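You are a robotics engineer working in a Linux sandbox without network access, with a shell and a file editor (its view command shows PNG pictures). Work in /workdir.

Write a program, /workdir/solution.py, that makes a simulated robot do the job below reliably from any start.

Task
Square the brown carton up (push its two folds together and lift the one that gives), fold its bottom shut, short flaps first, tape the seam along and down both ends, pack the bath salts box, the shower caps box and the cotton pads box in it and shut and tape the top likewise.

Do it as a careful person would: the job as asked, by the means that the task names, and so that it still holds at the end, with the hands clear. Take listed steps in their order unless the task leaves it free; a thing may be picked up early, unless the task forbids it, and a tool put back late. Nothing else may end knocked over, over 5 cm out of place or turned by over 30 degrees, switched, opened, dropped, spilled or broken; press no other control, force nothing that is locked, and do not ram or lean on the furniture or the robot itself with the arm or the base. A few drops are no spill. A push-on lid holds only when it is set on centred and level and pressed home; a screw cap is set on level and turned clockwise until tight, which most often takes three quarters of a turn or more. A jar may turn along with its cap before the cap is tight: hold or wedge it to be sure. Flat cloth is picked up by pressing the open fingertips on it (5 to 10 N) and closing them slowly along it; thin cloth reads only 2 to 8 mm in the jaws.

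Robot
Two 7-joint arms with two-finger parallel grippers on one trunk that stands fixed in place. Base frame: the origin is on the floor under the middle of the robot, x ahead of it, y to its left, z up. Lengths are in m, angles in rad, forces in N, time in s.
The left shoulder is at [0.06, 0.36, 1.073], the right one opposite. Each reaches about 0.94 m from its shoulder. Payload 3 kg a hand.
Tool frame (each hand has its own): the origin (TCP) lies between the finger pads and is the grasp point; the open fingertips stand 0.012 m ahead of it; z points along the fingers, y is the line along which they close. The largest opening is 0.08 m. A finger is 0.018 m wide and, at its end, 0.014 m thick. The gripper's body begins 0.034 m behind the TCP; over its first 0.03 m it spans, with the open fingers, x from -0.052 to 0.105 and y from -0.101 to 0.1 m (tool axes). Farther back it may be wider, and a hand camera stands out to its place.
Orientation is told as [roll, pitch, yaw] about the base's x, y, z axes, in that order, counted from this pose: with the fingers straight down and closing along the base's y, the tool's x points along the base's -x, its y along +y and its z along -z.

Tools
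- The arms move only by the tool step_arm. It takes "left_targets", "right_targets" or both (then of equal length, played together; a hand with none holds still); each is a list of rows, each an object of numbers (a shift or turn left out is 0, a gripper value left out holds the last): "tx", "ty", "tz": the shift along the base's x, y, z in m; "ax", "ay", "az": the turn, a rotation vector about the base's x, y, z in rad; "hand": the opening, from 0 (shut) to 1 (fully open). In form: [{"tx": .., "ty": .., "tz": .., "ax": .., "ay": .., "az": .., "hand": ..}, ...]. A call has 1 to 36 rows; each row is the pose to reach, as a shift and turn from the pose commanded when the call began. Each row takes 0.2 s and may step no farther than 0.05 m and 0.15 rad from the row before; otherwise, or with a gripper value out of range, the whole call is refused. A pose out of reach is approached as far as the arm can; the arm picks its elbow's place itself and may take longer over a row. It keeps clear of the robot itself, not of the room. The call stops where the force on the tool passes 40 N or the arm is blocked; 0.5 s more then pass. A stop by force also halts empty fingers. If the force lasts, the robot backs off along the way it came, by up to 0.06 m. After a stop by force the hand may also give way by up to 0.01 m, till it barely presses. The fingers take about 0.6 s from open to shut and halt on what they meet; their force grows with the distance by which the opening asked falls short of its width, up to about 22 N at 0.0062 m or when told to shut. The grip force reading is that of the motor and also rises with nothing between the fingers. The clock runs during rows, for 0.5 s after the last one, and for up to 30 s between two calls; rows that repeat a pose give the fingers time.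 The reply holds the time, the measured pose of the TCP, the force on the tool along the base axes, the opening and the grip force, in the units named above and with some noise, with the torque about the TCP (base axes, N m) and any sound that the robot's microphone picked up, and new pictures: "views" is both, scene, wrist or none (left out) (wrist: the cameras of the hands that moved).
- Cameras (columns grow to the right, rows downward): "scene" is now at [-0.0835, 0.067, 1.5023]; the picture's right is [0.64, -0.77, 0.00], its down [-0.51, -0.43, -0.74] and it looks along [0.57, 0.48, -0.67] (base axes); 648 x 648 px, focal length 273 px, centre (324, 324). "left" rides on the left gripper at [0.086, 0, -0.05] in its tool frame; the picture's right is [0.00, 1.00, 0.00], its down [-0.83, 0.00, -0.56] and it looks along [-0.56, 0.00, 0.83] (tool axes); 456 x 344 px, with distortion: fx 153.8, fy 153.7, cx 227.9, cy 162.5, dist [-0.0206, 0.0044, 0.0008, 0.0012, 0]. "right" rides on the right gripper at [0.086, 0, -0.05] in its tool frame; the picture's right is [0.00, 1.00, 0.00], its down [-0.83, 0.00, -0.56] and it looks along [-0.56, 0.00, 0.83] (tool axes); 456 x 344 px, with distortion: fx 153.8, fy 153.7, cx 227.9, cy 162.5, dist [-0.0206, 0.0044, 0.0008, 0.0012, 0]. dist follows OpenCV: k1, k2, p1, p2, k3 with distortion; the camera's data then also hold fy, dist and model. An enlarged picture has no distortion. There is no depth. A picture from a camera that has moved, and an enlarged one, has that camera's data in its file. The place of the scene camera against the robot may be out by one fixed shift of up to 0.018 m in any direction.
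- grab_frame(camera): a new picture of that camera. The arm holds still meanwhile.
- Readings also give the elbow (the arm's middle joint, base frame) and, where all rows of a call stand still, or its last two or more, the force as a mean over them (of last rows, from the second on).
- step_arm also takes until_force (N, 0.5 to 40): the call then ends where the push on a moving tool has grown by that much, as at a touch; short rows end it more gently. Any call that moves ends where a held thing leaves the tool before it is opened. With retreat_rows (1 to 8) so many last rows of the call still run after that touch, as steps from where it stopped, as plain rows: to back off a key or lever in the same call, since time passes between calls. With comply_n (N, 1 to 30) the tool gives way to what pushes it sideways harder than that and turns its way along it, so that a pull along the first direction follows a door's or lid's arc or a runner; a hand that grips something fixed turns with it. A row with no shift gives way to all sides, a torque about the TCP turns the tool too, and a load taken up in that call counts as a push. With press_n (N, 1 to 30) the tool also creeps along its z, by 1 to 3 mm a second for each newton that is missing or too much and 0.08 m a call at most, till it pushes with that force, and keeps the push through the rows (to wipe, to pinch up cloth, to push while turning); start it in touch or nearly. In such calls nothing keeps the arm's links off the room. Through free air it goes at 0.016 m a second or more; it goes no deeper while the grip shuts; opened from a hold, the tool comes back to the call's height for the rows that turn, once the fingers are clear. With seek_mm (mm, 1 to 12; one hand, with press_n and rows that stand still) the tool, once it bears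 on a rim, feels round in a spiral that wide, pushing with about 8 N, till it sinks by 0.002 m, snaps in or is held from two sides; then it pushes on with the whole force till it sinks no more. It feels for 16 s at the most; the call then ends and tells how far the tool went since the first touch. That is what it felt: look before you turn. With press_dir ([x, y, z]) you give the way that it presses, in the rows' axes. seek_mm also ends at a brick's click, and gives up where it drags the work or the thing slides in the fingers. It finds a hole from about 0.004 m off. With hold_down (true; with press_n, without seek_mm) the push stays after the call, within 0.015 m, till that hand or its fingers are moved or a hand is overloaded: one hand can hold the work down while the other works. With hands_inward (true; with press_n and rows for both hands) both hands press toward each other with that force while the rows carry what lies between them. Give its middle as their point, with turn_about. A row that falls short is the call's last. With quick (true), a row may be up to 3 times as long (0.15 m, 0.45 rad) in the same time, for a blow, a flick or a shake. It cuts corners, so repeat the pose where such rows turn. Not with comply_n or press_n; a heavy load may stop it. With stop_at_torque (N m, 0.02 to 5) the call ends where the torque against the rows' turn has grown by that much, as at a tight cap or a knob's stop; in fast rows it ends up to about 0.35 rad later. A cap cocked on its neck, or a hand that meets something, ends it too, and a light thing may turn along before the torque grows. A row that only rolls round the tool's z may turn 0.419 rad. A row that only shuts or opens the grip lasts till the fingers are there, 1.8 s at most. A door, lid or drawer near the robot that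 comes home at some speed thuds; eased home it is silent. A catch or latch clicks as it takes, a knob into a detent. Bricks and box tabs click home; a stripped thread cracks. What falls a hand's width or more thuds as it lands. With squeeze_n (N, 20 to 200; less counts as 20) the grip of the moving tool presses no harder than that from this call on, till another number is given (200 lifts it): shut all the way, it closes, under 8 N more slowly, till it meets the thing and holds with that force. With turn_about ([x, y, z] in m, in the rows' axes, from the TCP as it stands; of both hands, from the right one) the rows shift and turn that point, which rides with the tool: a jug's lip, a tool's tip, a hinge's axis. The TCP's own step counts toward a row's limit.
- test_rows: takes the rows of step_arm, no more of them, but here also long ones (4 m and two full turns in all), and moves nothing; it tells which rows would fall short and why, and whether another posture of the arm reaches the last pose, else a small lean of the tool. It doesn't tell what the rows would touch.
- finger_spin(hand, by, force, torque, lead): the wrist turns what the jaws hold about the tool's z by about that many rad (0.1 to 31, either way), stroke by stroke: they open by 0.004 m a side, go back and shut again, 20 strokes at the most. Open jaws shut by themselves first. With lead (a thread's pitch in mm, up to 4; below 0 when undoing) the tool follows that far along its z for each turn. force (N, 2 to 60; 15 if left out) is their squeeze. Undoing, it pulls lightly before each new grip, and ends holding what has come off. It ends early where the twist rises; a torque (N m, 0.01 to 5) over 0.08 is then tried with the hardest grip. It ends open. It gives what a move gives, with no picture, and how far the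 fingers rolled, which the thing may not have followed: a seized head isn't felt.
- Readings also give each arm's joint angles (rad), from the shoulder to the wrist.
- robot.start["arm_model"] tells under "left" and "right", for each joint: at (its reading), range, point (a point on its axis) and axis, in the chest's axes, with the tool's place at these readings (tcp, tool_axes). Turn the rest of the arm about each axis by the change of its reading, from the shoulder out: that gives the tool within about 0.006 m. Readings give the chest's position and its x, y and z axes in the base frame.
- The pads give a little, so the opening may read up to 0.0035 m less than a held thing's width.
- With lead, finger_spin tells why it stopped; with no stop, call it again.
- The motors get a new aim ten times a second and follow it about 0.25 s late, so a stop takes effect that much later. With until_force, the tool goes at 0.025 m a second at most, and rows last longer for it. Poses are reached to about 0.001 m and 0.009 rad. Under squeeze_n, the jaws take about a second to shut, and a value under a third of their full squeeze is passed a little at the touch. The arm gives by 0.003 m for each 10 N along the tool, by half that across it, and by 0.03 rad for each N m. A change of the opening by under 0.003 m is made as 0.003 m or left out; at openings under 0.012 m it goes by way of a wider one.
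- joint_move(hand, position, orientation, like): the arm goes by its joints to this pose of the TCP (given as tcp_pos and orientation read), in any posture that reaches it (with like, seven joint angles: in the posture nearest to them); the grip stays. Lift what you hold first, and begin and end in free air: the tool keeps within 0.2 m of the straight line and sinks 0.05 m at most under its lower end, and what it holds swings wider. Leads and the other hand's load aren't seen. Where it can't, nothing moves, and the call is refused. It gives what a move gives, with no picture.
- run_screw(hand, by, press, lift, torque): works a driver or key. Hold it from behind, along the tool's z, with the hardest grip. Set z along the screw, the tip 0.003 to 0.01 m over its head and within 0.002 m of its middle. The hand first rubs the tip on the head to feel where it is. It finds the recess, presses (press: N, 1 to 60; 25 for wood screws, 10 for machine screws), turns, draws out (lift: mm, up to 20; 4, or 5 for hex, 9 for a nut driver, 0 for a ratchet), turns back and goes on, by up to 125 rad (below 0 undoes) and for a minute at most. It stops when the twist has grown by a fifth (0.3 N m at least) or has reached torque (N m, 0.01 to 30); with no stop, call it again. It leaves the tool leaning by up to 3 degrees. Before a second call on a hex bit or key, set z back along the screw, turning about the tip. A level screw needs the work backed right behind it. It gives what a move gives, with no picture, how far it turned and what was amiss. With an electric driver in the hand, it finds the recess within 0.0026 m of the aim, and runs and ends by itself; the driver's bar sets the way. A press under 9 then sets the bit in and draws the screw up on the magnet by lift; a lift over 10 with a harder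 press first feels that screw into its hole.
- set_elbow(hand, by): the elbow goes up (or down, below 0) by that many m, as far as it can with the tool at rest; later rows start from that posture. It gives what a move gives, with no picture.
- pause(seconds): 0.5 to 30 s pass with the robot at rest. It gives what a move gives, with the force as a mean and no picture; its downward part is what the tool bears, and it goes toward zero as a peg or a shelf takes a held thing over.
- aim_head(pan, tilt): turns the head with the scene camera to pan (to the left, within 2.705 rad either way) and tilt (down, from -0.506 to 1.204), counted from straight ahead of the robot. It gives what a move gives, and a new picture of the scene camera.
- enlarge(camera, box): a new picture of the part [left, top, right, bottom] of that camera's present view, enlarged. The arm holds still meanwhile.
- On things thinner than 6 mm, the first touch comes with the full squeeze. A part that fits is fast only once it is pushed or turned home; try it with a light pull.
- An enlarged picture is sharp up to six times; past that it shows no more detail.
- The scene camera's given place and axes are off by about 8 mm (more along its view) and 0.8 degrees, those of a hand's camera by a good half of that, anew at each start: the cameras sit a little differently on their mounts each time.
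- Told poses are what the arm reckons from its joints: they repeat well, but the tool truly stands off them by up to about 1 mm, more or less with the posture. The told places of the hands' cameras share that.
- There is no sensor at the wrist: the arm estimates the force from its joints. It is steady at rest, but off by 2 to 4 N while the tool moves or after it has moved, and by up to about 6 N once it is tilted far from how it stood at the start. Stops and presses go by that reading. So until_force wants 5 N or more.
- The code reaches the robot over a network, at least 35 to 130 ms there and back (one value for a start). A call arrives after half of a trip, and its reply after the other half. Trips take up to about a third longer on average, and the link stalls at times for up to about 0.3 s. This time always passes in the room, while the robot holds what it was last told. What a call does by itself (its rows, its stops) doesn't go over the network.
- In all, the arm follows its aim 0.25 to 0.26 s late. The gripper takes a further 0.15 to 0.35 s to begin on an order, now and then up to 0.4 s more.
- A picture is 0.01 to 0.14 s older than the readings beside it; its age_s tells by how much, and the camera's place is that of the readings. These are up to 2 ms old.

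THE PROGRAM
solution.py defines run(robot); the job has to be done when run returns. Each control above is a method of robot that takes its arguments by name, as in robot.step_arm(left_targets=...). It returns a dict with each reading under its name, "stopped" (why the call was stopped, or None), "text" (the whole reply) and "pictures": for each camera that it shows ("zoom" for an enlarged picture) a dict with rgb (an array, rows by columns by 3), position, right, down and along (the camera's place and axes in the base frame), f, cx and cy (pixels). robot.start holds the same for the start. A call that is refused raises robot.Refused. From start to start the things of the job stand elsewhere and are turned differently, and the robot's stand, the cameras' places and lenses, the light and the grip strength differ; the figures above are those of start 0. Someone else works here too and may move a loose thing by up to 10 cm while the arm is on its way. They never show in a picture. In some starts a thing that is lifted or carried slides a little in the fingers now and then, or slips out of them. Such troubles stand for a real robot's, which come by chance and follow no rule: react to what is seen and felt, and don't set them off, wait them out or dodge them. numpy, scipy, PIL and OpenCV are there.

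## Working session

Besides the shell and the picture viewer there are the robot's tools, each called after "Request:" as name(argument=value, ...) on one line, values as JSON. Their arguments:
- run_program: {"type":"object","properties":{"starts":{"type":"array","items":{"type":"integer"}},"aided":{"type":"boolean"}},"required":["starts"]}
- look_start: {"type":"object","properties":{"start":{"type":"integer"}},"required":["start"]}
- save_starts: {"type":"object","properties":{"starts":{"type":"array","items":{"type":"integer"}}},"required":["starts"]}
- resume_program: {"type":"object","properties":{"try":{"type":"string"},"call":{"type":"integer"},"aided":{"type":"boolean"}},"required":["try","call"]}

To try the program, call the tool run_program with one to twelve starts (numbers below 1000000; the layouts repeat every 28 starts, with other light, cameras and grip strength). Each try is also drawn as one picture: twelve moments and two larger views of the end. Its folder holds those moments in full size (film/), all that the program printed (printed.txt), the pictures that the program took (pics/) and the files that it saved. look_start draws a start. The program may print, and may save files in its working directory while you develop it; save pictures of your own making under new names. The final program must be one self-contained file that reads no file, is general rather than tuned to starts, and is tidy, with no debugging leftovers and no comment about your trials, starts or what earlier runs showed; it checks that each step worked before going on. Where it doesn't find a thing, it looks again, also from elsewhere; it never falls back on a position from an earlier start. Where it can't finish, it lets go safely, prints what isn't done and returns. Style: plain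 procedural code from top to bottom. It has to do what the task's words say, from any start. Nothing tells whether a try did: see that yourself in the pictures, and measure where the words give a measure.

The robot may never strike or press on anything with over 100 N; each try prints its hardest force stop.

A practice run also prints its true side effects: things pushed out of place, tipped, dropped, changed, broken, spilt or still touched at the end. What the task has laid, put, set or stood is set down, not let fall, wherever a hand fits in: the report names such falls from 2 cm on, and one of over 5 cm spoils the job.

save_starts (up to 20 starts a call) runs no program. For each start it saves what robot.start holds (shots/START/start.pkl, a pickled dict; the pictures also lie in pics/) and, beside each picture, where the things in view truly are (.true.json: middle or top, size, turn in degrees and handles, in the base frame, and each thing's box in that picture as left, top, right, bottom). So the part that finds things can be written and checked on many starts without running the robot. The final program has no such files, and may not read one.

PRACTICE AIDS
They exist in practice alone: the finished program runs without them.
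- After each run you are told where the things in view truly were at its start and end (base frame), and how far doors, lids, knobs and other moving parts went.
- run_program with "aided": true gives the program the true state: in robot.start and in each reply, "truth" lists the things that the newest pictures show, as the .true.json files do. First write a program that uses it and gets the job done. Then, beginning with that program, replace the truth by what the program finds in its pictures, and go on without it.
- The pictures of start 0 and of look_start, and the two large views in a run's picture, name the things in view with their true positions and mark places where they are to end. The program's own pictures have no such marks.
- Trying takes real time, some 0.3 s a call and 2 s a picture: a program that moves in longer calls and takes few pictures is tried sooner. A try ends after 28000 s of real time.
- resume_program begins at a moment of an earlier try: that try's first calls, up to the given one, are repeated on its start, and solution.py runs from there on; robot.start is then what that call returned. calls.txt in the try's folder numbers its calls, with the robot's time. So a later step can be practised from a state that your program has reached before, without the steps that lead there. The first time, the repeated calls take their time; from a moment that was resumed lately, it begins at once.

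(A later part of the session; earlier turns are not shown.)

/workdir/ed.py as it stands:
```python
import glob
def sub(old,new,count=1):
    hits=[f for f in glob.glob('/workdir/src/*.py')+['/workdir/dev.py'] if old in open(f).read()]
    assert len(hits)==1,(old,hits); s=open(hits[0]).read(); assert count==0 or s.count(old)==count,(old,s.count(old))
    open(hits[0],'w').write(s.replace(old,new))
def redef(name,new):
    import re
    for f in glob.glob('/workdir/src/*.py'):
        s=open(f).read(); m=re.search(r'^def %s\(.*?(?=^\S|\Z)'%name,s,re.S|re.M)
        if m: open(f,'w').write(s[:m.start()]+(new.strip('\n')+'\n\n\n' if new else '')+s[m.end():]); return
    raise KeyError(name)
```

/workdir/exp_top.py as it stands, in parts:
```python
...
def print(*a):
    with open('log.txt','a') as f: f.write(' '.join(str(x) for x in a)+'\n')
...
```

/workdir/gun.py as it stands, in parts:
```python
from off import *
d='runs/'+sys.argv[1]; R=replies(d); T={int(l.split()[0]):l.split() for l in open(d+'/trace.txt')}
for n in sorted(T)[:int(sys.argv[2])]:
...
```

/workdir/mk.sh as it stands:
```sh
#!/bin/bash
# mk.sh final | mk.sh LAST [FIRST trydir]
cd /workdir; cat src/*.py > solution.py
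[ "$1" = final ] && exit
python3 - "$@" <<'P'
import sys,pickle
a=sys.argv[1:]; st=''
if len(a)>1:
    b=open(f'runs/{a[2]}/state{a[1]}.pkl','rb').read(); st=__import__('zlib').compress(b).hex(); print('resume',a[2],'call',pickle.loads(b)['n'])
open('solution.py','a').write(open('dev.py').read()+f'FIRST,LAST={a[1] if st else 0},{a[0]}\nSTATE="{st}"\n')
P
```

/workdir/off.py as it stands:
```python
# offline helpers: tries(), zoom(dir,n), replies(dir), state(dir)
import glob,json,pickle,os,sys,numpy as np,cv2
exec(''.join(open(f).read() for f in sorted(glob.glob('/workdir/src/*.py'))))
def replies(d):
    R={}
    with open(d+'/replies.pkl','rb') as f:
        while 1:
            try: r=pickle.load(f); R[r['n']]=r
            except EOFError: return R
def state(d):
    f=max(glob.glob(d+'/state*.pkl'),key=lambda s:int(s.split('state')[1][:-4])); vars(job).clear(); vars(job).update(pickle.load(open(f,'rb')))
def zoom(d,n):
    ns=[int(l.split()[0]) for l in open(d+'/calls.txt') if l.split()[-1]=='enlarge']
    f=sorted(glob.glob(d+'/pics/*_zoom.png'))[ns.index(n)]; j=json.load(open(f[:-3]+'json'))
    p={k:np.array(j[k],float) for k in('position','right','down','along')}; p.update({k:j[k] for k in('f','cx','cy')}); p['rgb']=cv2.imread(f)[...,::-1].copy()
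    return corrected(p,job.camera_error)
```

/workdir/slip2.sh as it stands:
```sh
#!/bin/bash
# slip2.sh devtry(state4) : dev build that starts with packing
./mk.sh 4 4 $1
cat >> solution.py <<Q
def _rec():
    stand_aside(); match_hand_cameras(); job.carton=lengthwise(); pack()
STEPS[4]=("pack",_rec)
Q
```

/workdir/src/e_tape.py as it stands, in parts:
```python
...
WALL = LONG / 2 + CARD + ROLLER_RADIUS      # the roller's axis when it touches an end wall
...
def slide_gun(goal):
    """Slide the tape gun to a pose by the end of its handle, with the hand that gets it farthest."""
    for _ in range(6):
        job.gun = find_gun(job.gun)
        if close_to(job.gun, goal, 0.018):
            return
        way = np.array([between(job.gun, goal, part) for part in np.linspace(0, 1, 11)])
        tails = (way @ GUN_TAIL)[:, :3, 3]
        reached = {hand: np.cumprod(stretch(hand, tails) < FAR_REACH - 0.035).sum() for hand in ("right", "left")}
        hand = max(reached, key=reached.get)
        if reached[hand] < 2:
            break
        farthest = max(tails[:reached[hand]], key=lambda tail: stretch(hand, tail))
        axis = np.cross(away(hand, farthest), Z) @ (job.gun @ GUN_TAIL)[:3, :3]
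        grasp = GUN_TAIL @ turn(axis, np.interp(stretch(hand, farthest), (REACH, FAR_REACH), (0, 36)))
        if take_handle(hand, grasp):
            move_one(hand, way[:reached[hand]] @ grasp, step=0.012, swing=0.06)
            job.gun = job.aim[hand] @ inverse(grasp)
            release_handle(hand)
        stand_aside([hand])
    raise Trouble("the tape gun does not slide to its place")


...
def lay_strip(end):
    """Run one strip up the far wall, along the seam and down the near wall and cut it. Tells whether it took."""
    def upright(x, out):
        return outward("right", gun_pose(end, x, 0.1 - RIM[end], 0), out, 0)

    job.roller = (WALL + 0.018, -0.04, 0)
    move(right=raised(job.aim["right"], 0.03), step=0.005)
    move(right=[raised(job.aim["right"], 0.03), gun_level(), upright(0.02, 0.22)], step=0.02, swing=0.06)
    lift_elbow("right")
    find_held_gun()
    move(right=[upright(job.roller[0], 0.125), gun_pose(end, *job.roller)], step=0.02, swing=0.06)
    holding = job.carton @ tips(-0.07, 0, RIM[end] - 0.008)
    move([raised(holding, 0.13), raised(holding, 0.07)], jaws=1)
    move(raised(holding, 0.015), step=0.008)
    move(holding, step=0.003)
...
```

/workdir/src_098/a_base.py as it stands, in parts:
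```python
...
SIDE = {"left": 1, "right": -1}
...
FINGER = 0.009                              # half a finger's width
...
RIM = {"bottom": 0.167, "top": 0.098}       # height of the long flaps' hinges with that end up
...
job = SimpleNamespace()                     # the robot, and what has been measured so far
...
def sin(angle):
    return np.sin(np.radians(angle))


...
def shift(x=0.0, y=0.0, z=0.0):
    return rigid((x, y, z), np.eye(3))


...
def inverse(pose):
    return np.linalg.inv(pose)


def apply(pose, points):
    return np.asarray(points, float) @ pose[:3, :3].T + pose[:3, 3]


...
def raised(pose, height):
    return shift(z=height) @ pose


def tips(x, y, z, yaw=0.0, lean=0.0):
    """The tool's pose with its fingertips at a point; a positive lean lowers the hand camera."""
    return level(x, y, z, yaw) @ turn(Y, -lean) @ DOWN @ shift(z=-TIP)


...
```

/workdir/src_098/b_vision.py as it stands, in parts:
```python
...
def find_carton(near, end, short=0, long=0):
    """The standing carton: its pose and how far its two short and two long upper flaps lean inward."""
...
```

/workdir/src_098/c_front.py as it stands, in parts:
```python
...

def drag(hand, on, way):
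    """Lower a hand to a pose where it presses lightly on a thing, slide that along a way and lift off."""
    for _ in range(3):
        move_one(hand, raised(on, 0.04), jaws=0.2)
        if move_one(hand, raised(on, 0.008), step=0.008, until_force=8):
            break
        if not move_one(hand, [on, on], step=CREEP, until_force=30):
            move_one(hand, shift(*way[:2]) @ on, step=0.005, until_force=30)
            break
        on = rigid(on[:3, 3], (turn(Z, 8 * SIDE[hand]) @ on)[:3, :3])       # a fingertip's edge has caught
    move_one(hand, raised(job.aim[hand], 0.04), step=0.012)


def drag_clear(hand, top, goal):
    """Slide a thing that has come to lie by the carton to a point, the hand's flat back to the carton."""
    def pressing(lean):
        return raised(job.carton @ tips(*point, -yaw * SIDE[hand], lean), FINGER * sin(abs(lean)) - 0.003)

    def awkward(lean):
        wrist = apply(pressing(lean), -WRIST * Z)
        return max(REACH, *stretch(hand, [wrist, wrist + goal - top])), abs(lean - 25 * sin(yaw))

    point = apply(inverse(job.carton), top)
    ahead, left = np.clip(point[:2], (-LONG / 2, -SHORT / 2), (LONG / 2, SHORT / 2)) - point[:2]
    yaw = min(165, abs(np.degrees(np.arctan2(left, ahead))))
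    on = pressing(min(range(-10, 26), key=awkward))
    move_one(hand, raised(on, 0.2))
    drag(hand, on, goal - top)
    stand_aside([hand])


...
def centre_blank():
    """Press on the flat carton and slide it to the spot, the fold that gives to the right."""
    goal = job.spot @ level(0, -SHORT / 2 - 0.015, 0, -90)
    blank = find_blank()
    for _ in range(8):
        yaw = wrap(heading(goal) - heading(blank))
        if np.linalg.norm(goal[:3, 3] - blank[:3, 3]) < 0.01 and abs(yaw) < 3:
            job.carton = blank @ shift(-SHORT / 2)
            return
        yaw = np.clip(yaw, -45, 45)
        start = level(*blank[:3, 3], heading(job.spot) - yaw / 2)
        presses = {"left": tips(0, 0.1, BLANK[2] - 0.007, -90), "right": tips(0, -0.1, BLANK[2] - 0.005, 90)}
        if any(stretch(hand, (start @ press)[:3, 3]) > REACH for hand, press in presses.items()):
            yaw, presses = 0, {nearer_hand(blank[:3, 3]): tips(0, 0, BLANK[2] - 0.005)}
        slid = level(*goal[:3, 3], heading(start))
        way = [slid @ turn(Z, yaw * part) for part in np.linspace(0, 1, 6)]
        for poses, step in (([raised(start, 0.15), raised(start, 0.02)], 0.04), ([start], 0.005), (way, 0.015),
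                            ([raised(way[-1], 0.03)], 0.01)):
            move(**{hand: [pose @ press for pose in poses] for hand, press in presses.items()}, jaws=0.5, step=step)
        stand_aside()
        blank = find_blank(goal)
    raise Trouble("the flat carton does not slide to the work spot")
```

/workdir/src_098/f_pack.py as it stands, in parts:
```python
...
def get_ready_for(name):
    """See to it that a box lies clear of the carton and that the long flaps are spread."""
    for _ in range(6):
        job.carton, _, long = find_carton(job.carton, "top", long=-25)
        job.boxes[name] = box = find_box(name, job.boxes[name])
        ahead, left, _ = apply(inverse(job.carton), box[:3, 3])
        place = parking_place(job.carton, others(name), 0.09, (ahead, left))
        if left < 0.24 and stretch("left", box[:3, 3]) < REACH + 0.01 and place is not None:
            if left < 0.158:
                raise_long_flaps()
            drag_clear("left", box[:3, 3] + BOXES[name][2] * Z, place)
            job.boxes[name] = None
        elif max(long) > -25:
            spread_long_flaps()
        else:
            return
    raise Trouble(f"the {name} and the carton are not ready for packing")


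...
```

Request:
resume_program(try="098_start109", call=189, aided=true)

```text
start 109: the program ran to its end; ended at 527 s after 69 calls; force stops 2, the hardest at 40 N; side effects: none; picture: runs/100_start109/film.png
truly, at the start (base frame, m): bath salts box middle [0.603, 0.236, 0.765], turned 9.0 degrees; brown carton inside top [0.606, 0.069, 0.813], turned -81.0 degrees; shower caps box middle [0.57, 0.32, 0.756], turned -11.0 degrees; cotton pads box middle [0.708, 0.4, 0.767], turned 18.0 degrees; brown carton back bottom flap middle [0.586, -0.076, 0.75], turned to 0.0 degrees (shut 90.0, open 0.0); brown carton front bottom flap middle [0.564, 0.062, 0.741], turned to 0.0 degrees (shut 90.0, open 0.0); brown carton left bottom flap middle [0.563, 0.097, 0.748], turned to 0.0 degrees (shut 90.0, open 0.0); brown carton back wall middle [0.669, -0.063, 0.75], turned to 178.0 degrees (shut 90.0, open 0.0); brown carton left wall middle [0.642, 0.11, 0.748], turned to 2.0 degrees (shut 90.0, open 0.0); brown carton back top flap middle [0.752, -0.05, 0.75], turned to 0.0 degrees (shut 90.0, open 0.0); brown carton front top flap middle [0.73, 0.088, 0.741], turned to 0.0 degrees (shut 90.0, open 0.0); brown carton left top flap middle [0.721, 0.122, 0.748], turned to 0.0 degrees (shut 90.0, open 0.0)
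truly, at the end (base frame, m): 
truly, parts that move: brown carton back bottom flap turns from 90 (shut) to 0 (open) degrees: 0 at the start, 0 to 90.5 on the way, 90.4 at the end; brown carton front bottom flap turns from 90 (shut) to 0 (open) degrees: 0 at the start, -0.3 to 90.5 on the way, 90.4 at the end; brown carton left bottom flap turns from 90 (shut) to 0 (open) degrees: 0 at the start, 0 to 157 on the way, 91.9 at the end; brown carton back wall turns from 90 (shut) to 0 (open) degrees: 178 at the start, 45.6 to 178 on the way, 92.8 at the end; brown carton left wall turns from 90 (shut) to 0 (open) degrees: 2 at the start, 2 to 134.4 on the way, 87.2 at the end; brown carton back top flap turns from 90 (shut) to 0 (open) degrees: 0 at the start, -88.1 to 1.5 on the way, -46.7 at the end; brown carton front top flap turns from 90 (shut) to 0 (open) degrees: 0 at the start, -88.8 to 1.7 on the way, -47.1 at the end; brown carton left top flap turns from 90 (shut) to 0 (open) degrees: 0 at the start, 0 to 0 on the way, 0 at the end
```

```bash
cd /workdir; grep -v CARTON runs/100_start109/log.txt | cut -c1-110 | head -14; python3 - <<'P'
from off import *
d='runs/100_start109'; R=replies(d); T={int(l.split()[0]):l.split() for l in open(d+'/trace.txt')}
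for n in sorted(T)[:21]:
    t=R[n]['truth'].get('bath salts box'); print(n,T[n][1][:10],*T[n][2:4],*([t['centre'],t['yaw'],t['tilt']] if t else []),T[n][-1])
P
```

```text
== 4 pack @54 t394
61 bath s (654,169) 0 q0.70 err(0,1) 0.3 z-0.6
71 bath s (655,166) 0 q0.70 err(1,0) 0.1 z-0.6
81 bath s (656,163) 0 q0.70 err(1,0) 0.1 z-0.6
91 bath s (657,169) 0 q0.70 err(1,0) 0.2 z-0.6
   [96] stopped in row 7 (left hand): the force on the tool passed its limit at 40 N
101 bath s (657,170) 0 q0.70 err(1,1) 0.1 z-0.6
   [105] stopped in row 5 (left hand): the force on the tool passed its limit at 40 N
115 bath s (658,230) 1 q0.79 err(1,0) 0.3 z-0.6 tilt90
FAIL @122 Trouble('the bath salts box and the carton are not ready for packing') [('_rec', 1579), ('pack', 143
55 withdraw:2 L(500,380,1091) f(0,-1,-1) [0.654, 0.168, 0.765] 0.0 0 t:0,-,-47,-46
62 drag_clear L(654,174,1000) f(-2,0,1) [0.654, 0.168, 0.765] 0.0 0 t:0,0,-47,-46
63 drag:689 L(654,174,841) f(-2,0,1) [0.654, 0.168, 0.765] 0.0 0 t:0,0,-47,-46
64 drag:690 L(654,174,809) f(-2,0,1) [0.654, 0.168, 0.765] 0.0 0 t:0,0,-47,-46
65 drag:692 L(655,175,804) f(-2,-1,7) [0.654, 0.168, 0.764] 0.0 0 t:0,0,-47,-46
66 drag:693 L(660,310,801) f(-3,0,1) [0.654, 0.166, 0.765] 0.0 0 t:0,0,-47,-46
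67 drag:696 L(660,310,841) f(-1,-1,1) [0.654, 0.166, 0.765] 0.0 0 t:0,0,-47,-46
68 withdraw:2 L(500,380,1091) f(0,0,0) [0.654, 0.166, 0.765] 0.0 0 t:0,0,-47,-46
72 drag_clear L(655,171,1001) f(-2,-1,-1) [0.654, 0.166, 0.765] 0.0 0 t:0,0,-47,-46
73 drag:689 L(656,171,841) f(-3,1,1) [0.654, 0.166, 0.765] 0.0 0 t:0,0,-47,-46
74 drag:690 L(655,171,809) f(-2,-1,2) [0.654, 0.166, 0.765] 0.0 0 t:0,0,-47,-46
75 drag:692 L(656,171,804) f(-3,0,8) [0.654, 0.165, 0.764] 0.0 0 t:0,0,-47,-46
76 drag:693 L(660,310,801) f(-1,0,0) [0.655, 0.163, 0.765] 0.0 0 t:0,0,-47,-46
77 drag:696 L(659,310,841) f(-1,0,1) [0.655, 0.163, 0.765] 0.0 0 t:0,0,-47,-46
78 withdraw:2 L(500,380,1092) f(0,0,0) [0.655, 0.163, 0.765] 0.0 0 t:0,0,-47,-46
82 drag_clear L(656,168,1001) f(-3,-1,1) [0.655, 0.163, 0.765] 0.0 0 t:0,0,-47,-46
83 drag:689 L(656,168,841) f(-2,0,1) [0.655, 0.163, 0.765] 0.0 0 t:0,0,-47,-46
84 drag:690 L(656,168,808) f(-2,0,1) [0.655, 0.163, 0.765] 0.0 0 t:0,0,-47,-46
85 drag:692 L(656,168,804) f(-3,0,7) [0.655, 0.163, 0.764] 0.0 0 t:0,0,-47,-46
86 drag:693 L(660,310,801) f(-2,-1,1) [0.656, 0.169, 0.765] 0.0 0 t:0,0,-47,-46
87 drag:696 L(660,310,840) f(-1,0,1) [0.656, 0.169, 0.765] 0.0 0 t:0,0,-47,-46
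```

```bash
cd /workdir; python3 - <<'P'
from ed import *
sub('''        return raised(job.carton @ tips(*point, -yaw * SIDE[hand], lean), FINGER * sin(abs(lean)) - 0.003)
''','''        return raised(job.carton @ tips(*point, -yaw * SIDE[hand], lean) @ shift(-FINGER * np.sign(lean)), -0.003)
''')
sub('''    point = apply(inverse(job.carton), top)
''','''    way = (goal - top) * (1, 1, 0)
    point = apply(inverse(job.carton), top - 0.005 * way / np.linalg.norm(way))     # pressed farther ahead, it tips
''')
sub("wrist + goal - top]","wrist + way]")
sub("drag(hand, on, goal - top)","drag(hand, on, way)")
sub("if left < 0.158:","if left < 0.171:")
sub('''    for _ in range(6):
        job.carton, _, long = find_carton(job.carton, "top", long=-25)''','''    for _ in range(8):
        job.carton, _, long = find_carton(job.carton, "top", long=-25)''')
sub("    job.roller = (WALL + 0.018, -0.04, 0)\n","    job.roller = (WALL + 0.018, min(-0.04, 0.1 - RIM[end]), 0)\n")
P
./slip2.sh 099_start109
```

```text
resume 099_start109 call 54
```

Request:
resume_program(try="098_start109", call=189, aided=true)

```text
start 109: the program ran to its end; ended at 564 s after 93 calls; force stops 0; side effects: none; picture: runs/101_start109/film.png
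truly, at the start (base frame, m): bath salts box middle [0.603, 0.236, 0.765], turned 9.0 degrees; brown carton inside top [0.606, 0.069, 0.813], turned -81.0 degrees; shower caps box middle [0.57, 0.32, 0.756], turned -11.0 degrees; cotton pads box middle [0.708, 0.4, 0.767], turned 18.0 degrees; brown carton back bottom flap middle [0.586, -0.076, 0.75], turned to 0.0 degrees (shut 90.0, open 0.0); brown carton front bottom flap middle [0.564, 0.062, 0.741], turned to 0.0 degrees (shut 90.0, open 0.0); brown carton left bottom flap middle [0.563, 0.097, 0.748], turned to 0.0 degrees (shut 90.0, open 0.0); brown carton back wall middle [0.669, -0.063, 0.75], turned to 178.0 degrees (shut 90.0, open 0.0); brown carton left wall middle [0.642, 0.11, 0.748], turned to 2.0 degrees (shut 90.0, open 0.0); brown carton back top flap middle [0.752, -0.05, 0.75], turned to 0.0 degrees (shut 90.0, open 0.0); brown carton front top flap middle [0.73, 0.088, 0.741], turned to 0.0 degrees (shut 90.0, open 0.0); brown carton left top flap middle [0.721, 0.122, 0.748], turned to 0.0 degrees (shut 90.0, open 0.0)
truly, at the end (base frame, m): brown carton middle [0.64, -0.063, 0.789], turned -180.0 degrees; bath salts box middle [0.69, 0.009, 0.772], turned 1.0 degrees; shower caps box middle [0.688, 0.012, 0.813], turned 0.0 degrees; cotton pads box middle [0.591, 0.006, 0.774], turned -179.0 degrees; brown carton back top flap middle [0.633, 0.084, 0.873], turned to -6.0 degrees (shut 90.0, open 0.0); brown carton front top flap middle [0.64, -0.066, 0.873], turned to -5.4 degrees (shut 90.0, open 0.0); brown carton right top flap middle [0.53, 0.008, 0.869], turned to 0.0 degrees (shut 90.0, open 0.0); brown carton back wall middle [0.633, 0.081, 0.789], turned to 92.8 degrees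 (shut 90.0, open 0.0)
truly, parts that move: brown carton back bottom flap turns from 90 (shut) to 0 (open) degrees: 0 at the start, 0 to 90.4 on the way, 90.3 at the end; brown carton front bottom flap turns from 90 (shut) to 0 (open) degrees: 0 at the start, 0 to 90.4 on the way, 90.3 at the end; brown carton left bottom flap turns from 90 (shut) to 0 (open) degrees: 0 at the start, 0 to 91.9 on the way, 90 at the end; brown carton back wall turns from 90 (shut) to 0 (open) degrees: 178 at the start, 92.8 to 178 on the way, 92.8 at the end; brown carton left wall turns from 90 (shut) to 0 (open) degrees: 2 at the start, 2 to 87.2 on the way, 87.2 at the end; brown carton back top flap turns from 90 (shut) to 0 (open) degrees: 0 at the start, -88.5 to 17.1 on the way, -6 at the end; brown carton front top flap turns from 90 (shut) to 0 (open) degrees: 0 at the start, -89 to 12.5 on the way, -5.4 at the end; brown carton left top flap turns from 90 (shut) to 0 (open) degrees: 0 at the start, 0 to 0 on the way, -0 at the end
```

```bash
cd /workdir && ./mk.sh final && python3 lint.py; wc solution.py
```

```text
unused set()
undefined set()
long []
1492 lines
 1491  8268 66664 solution.py
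```

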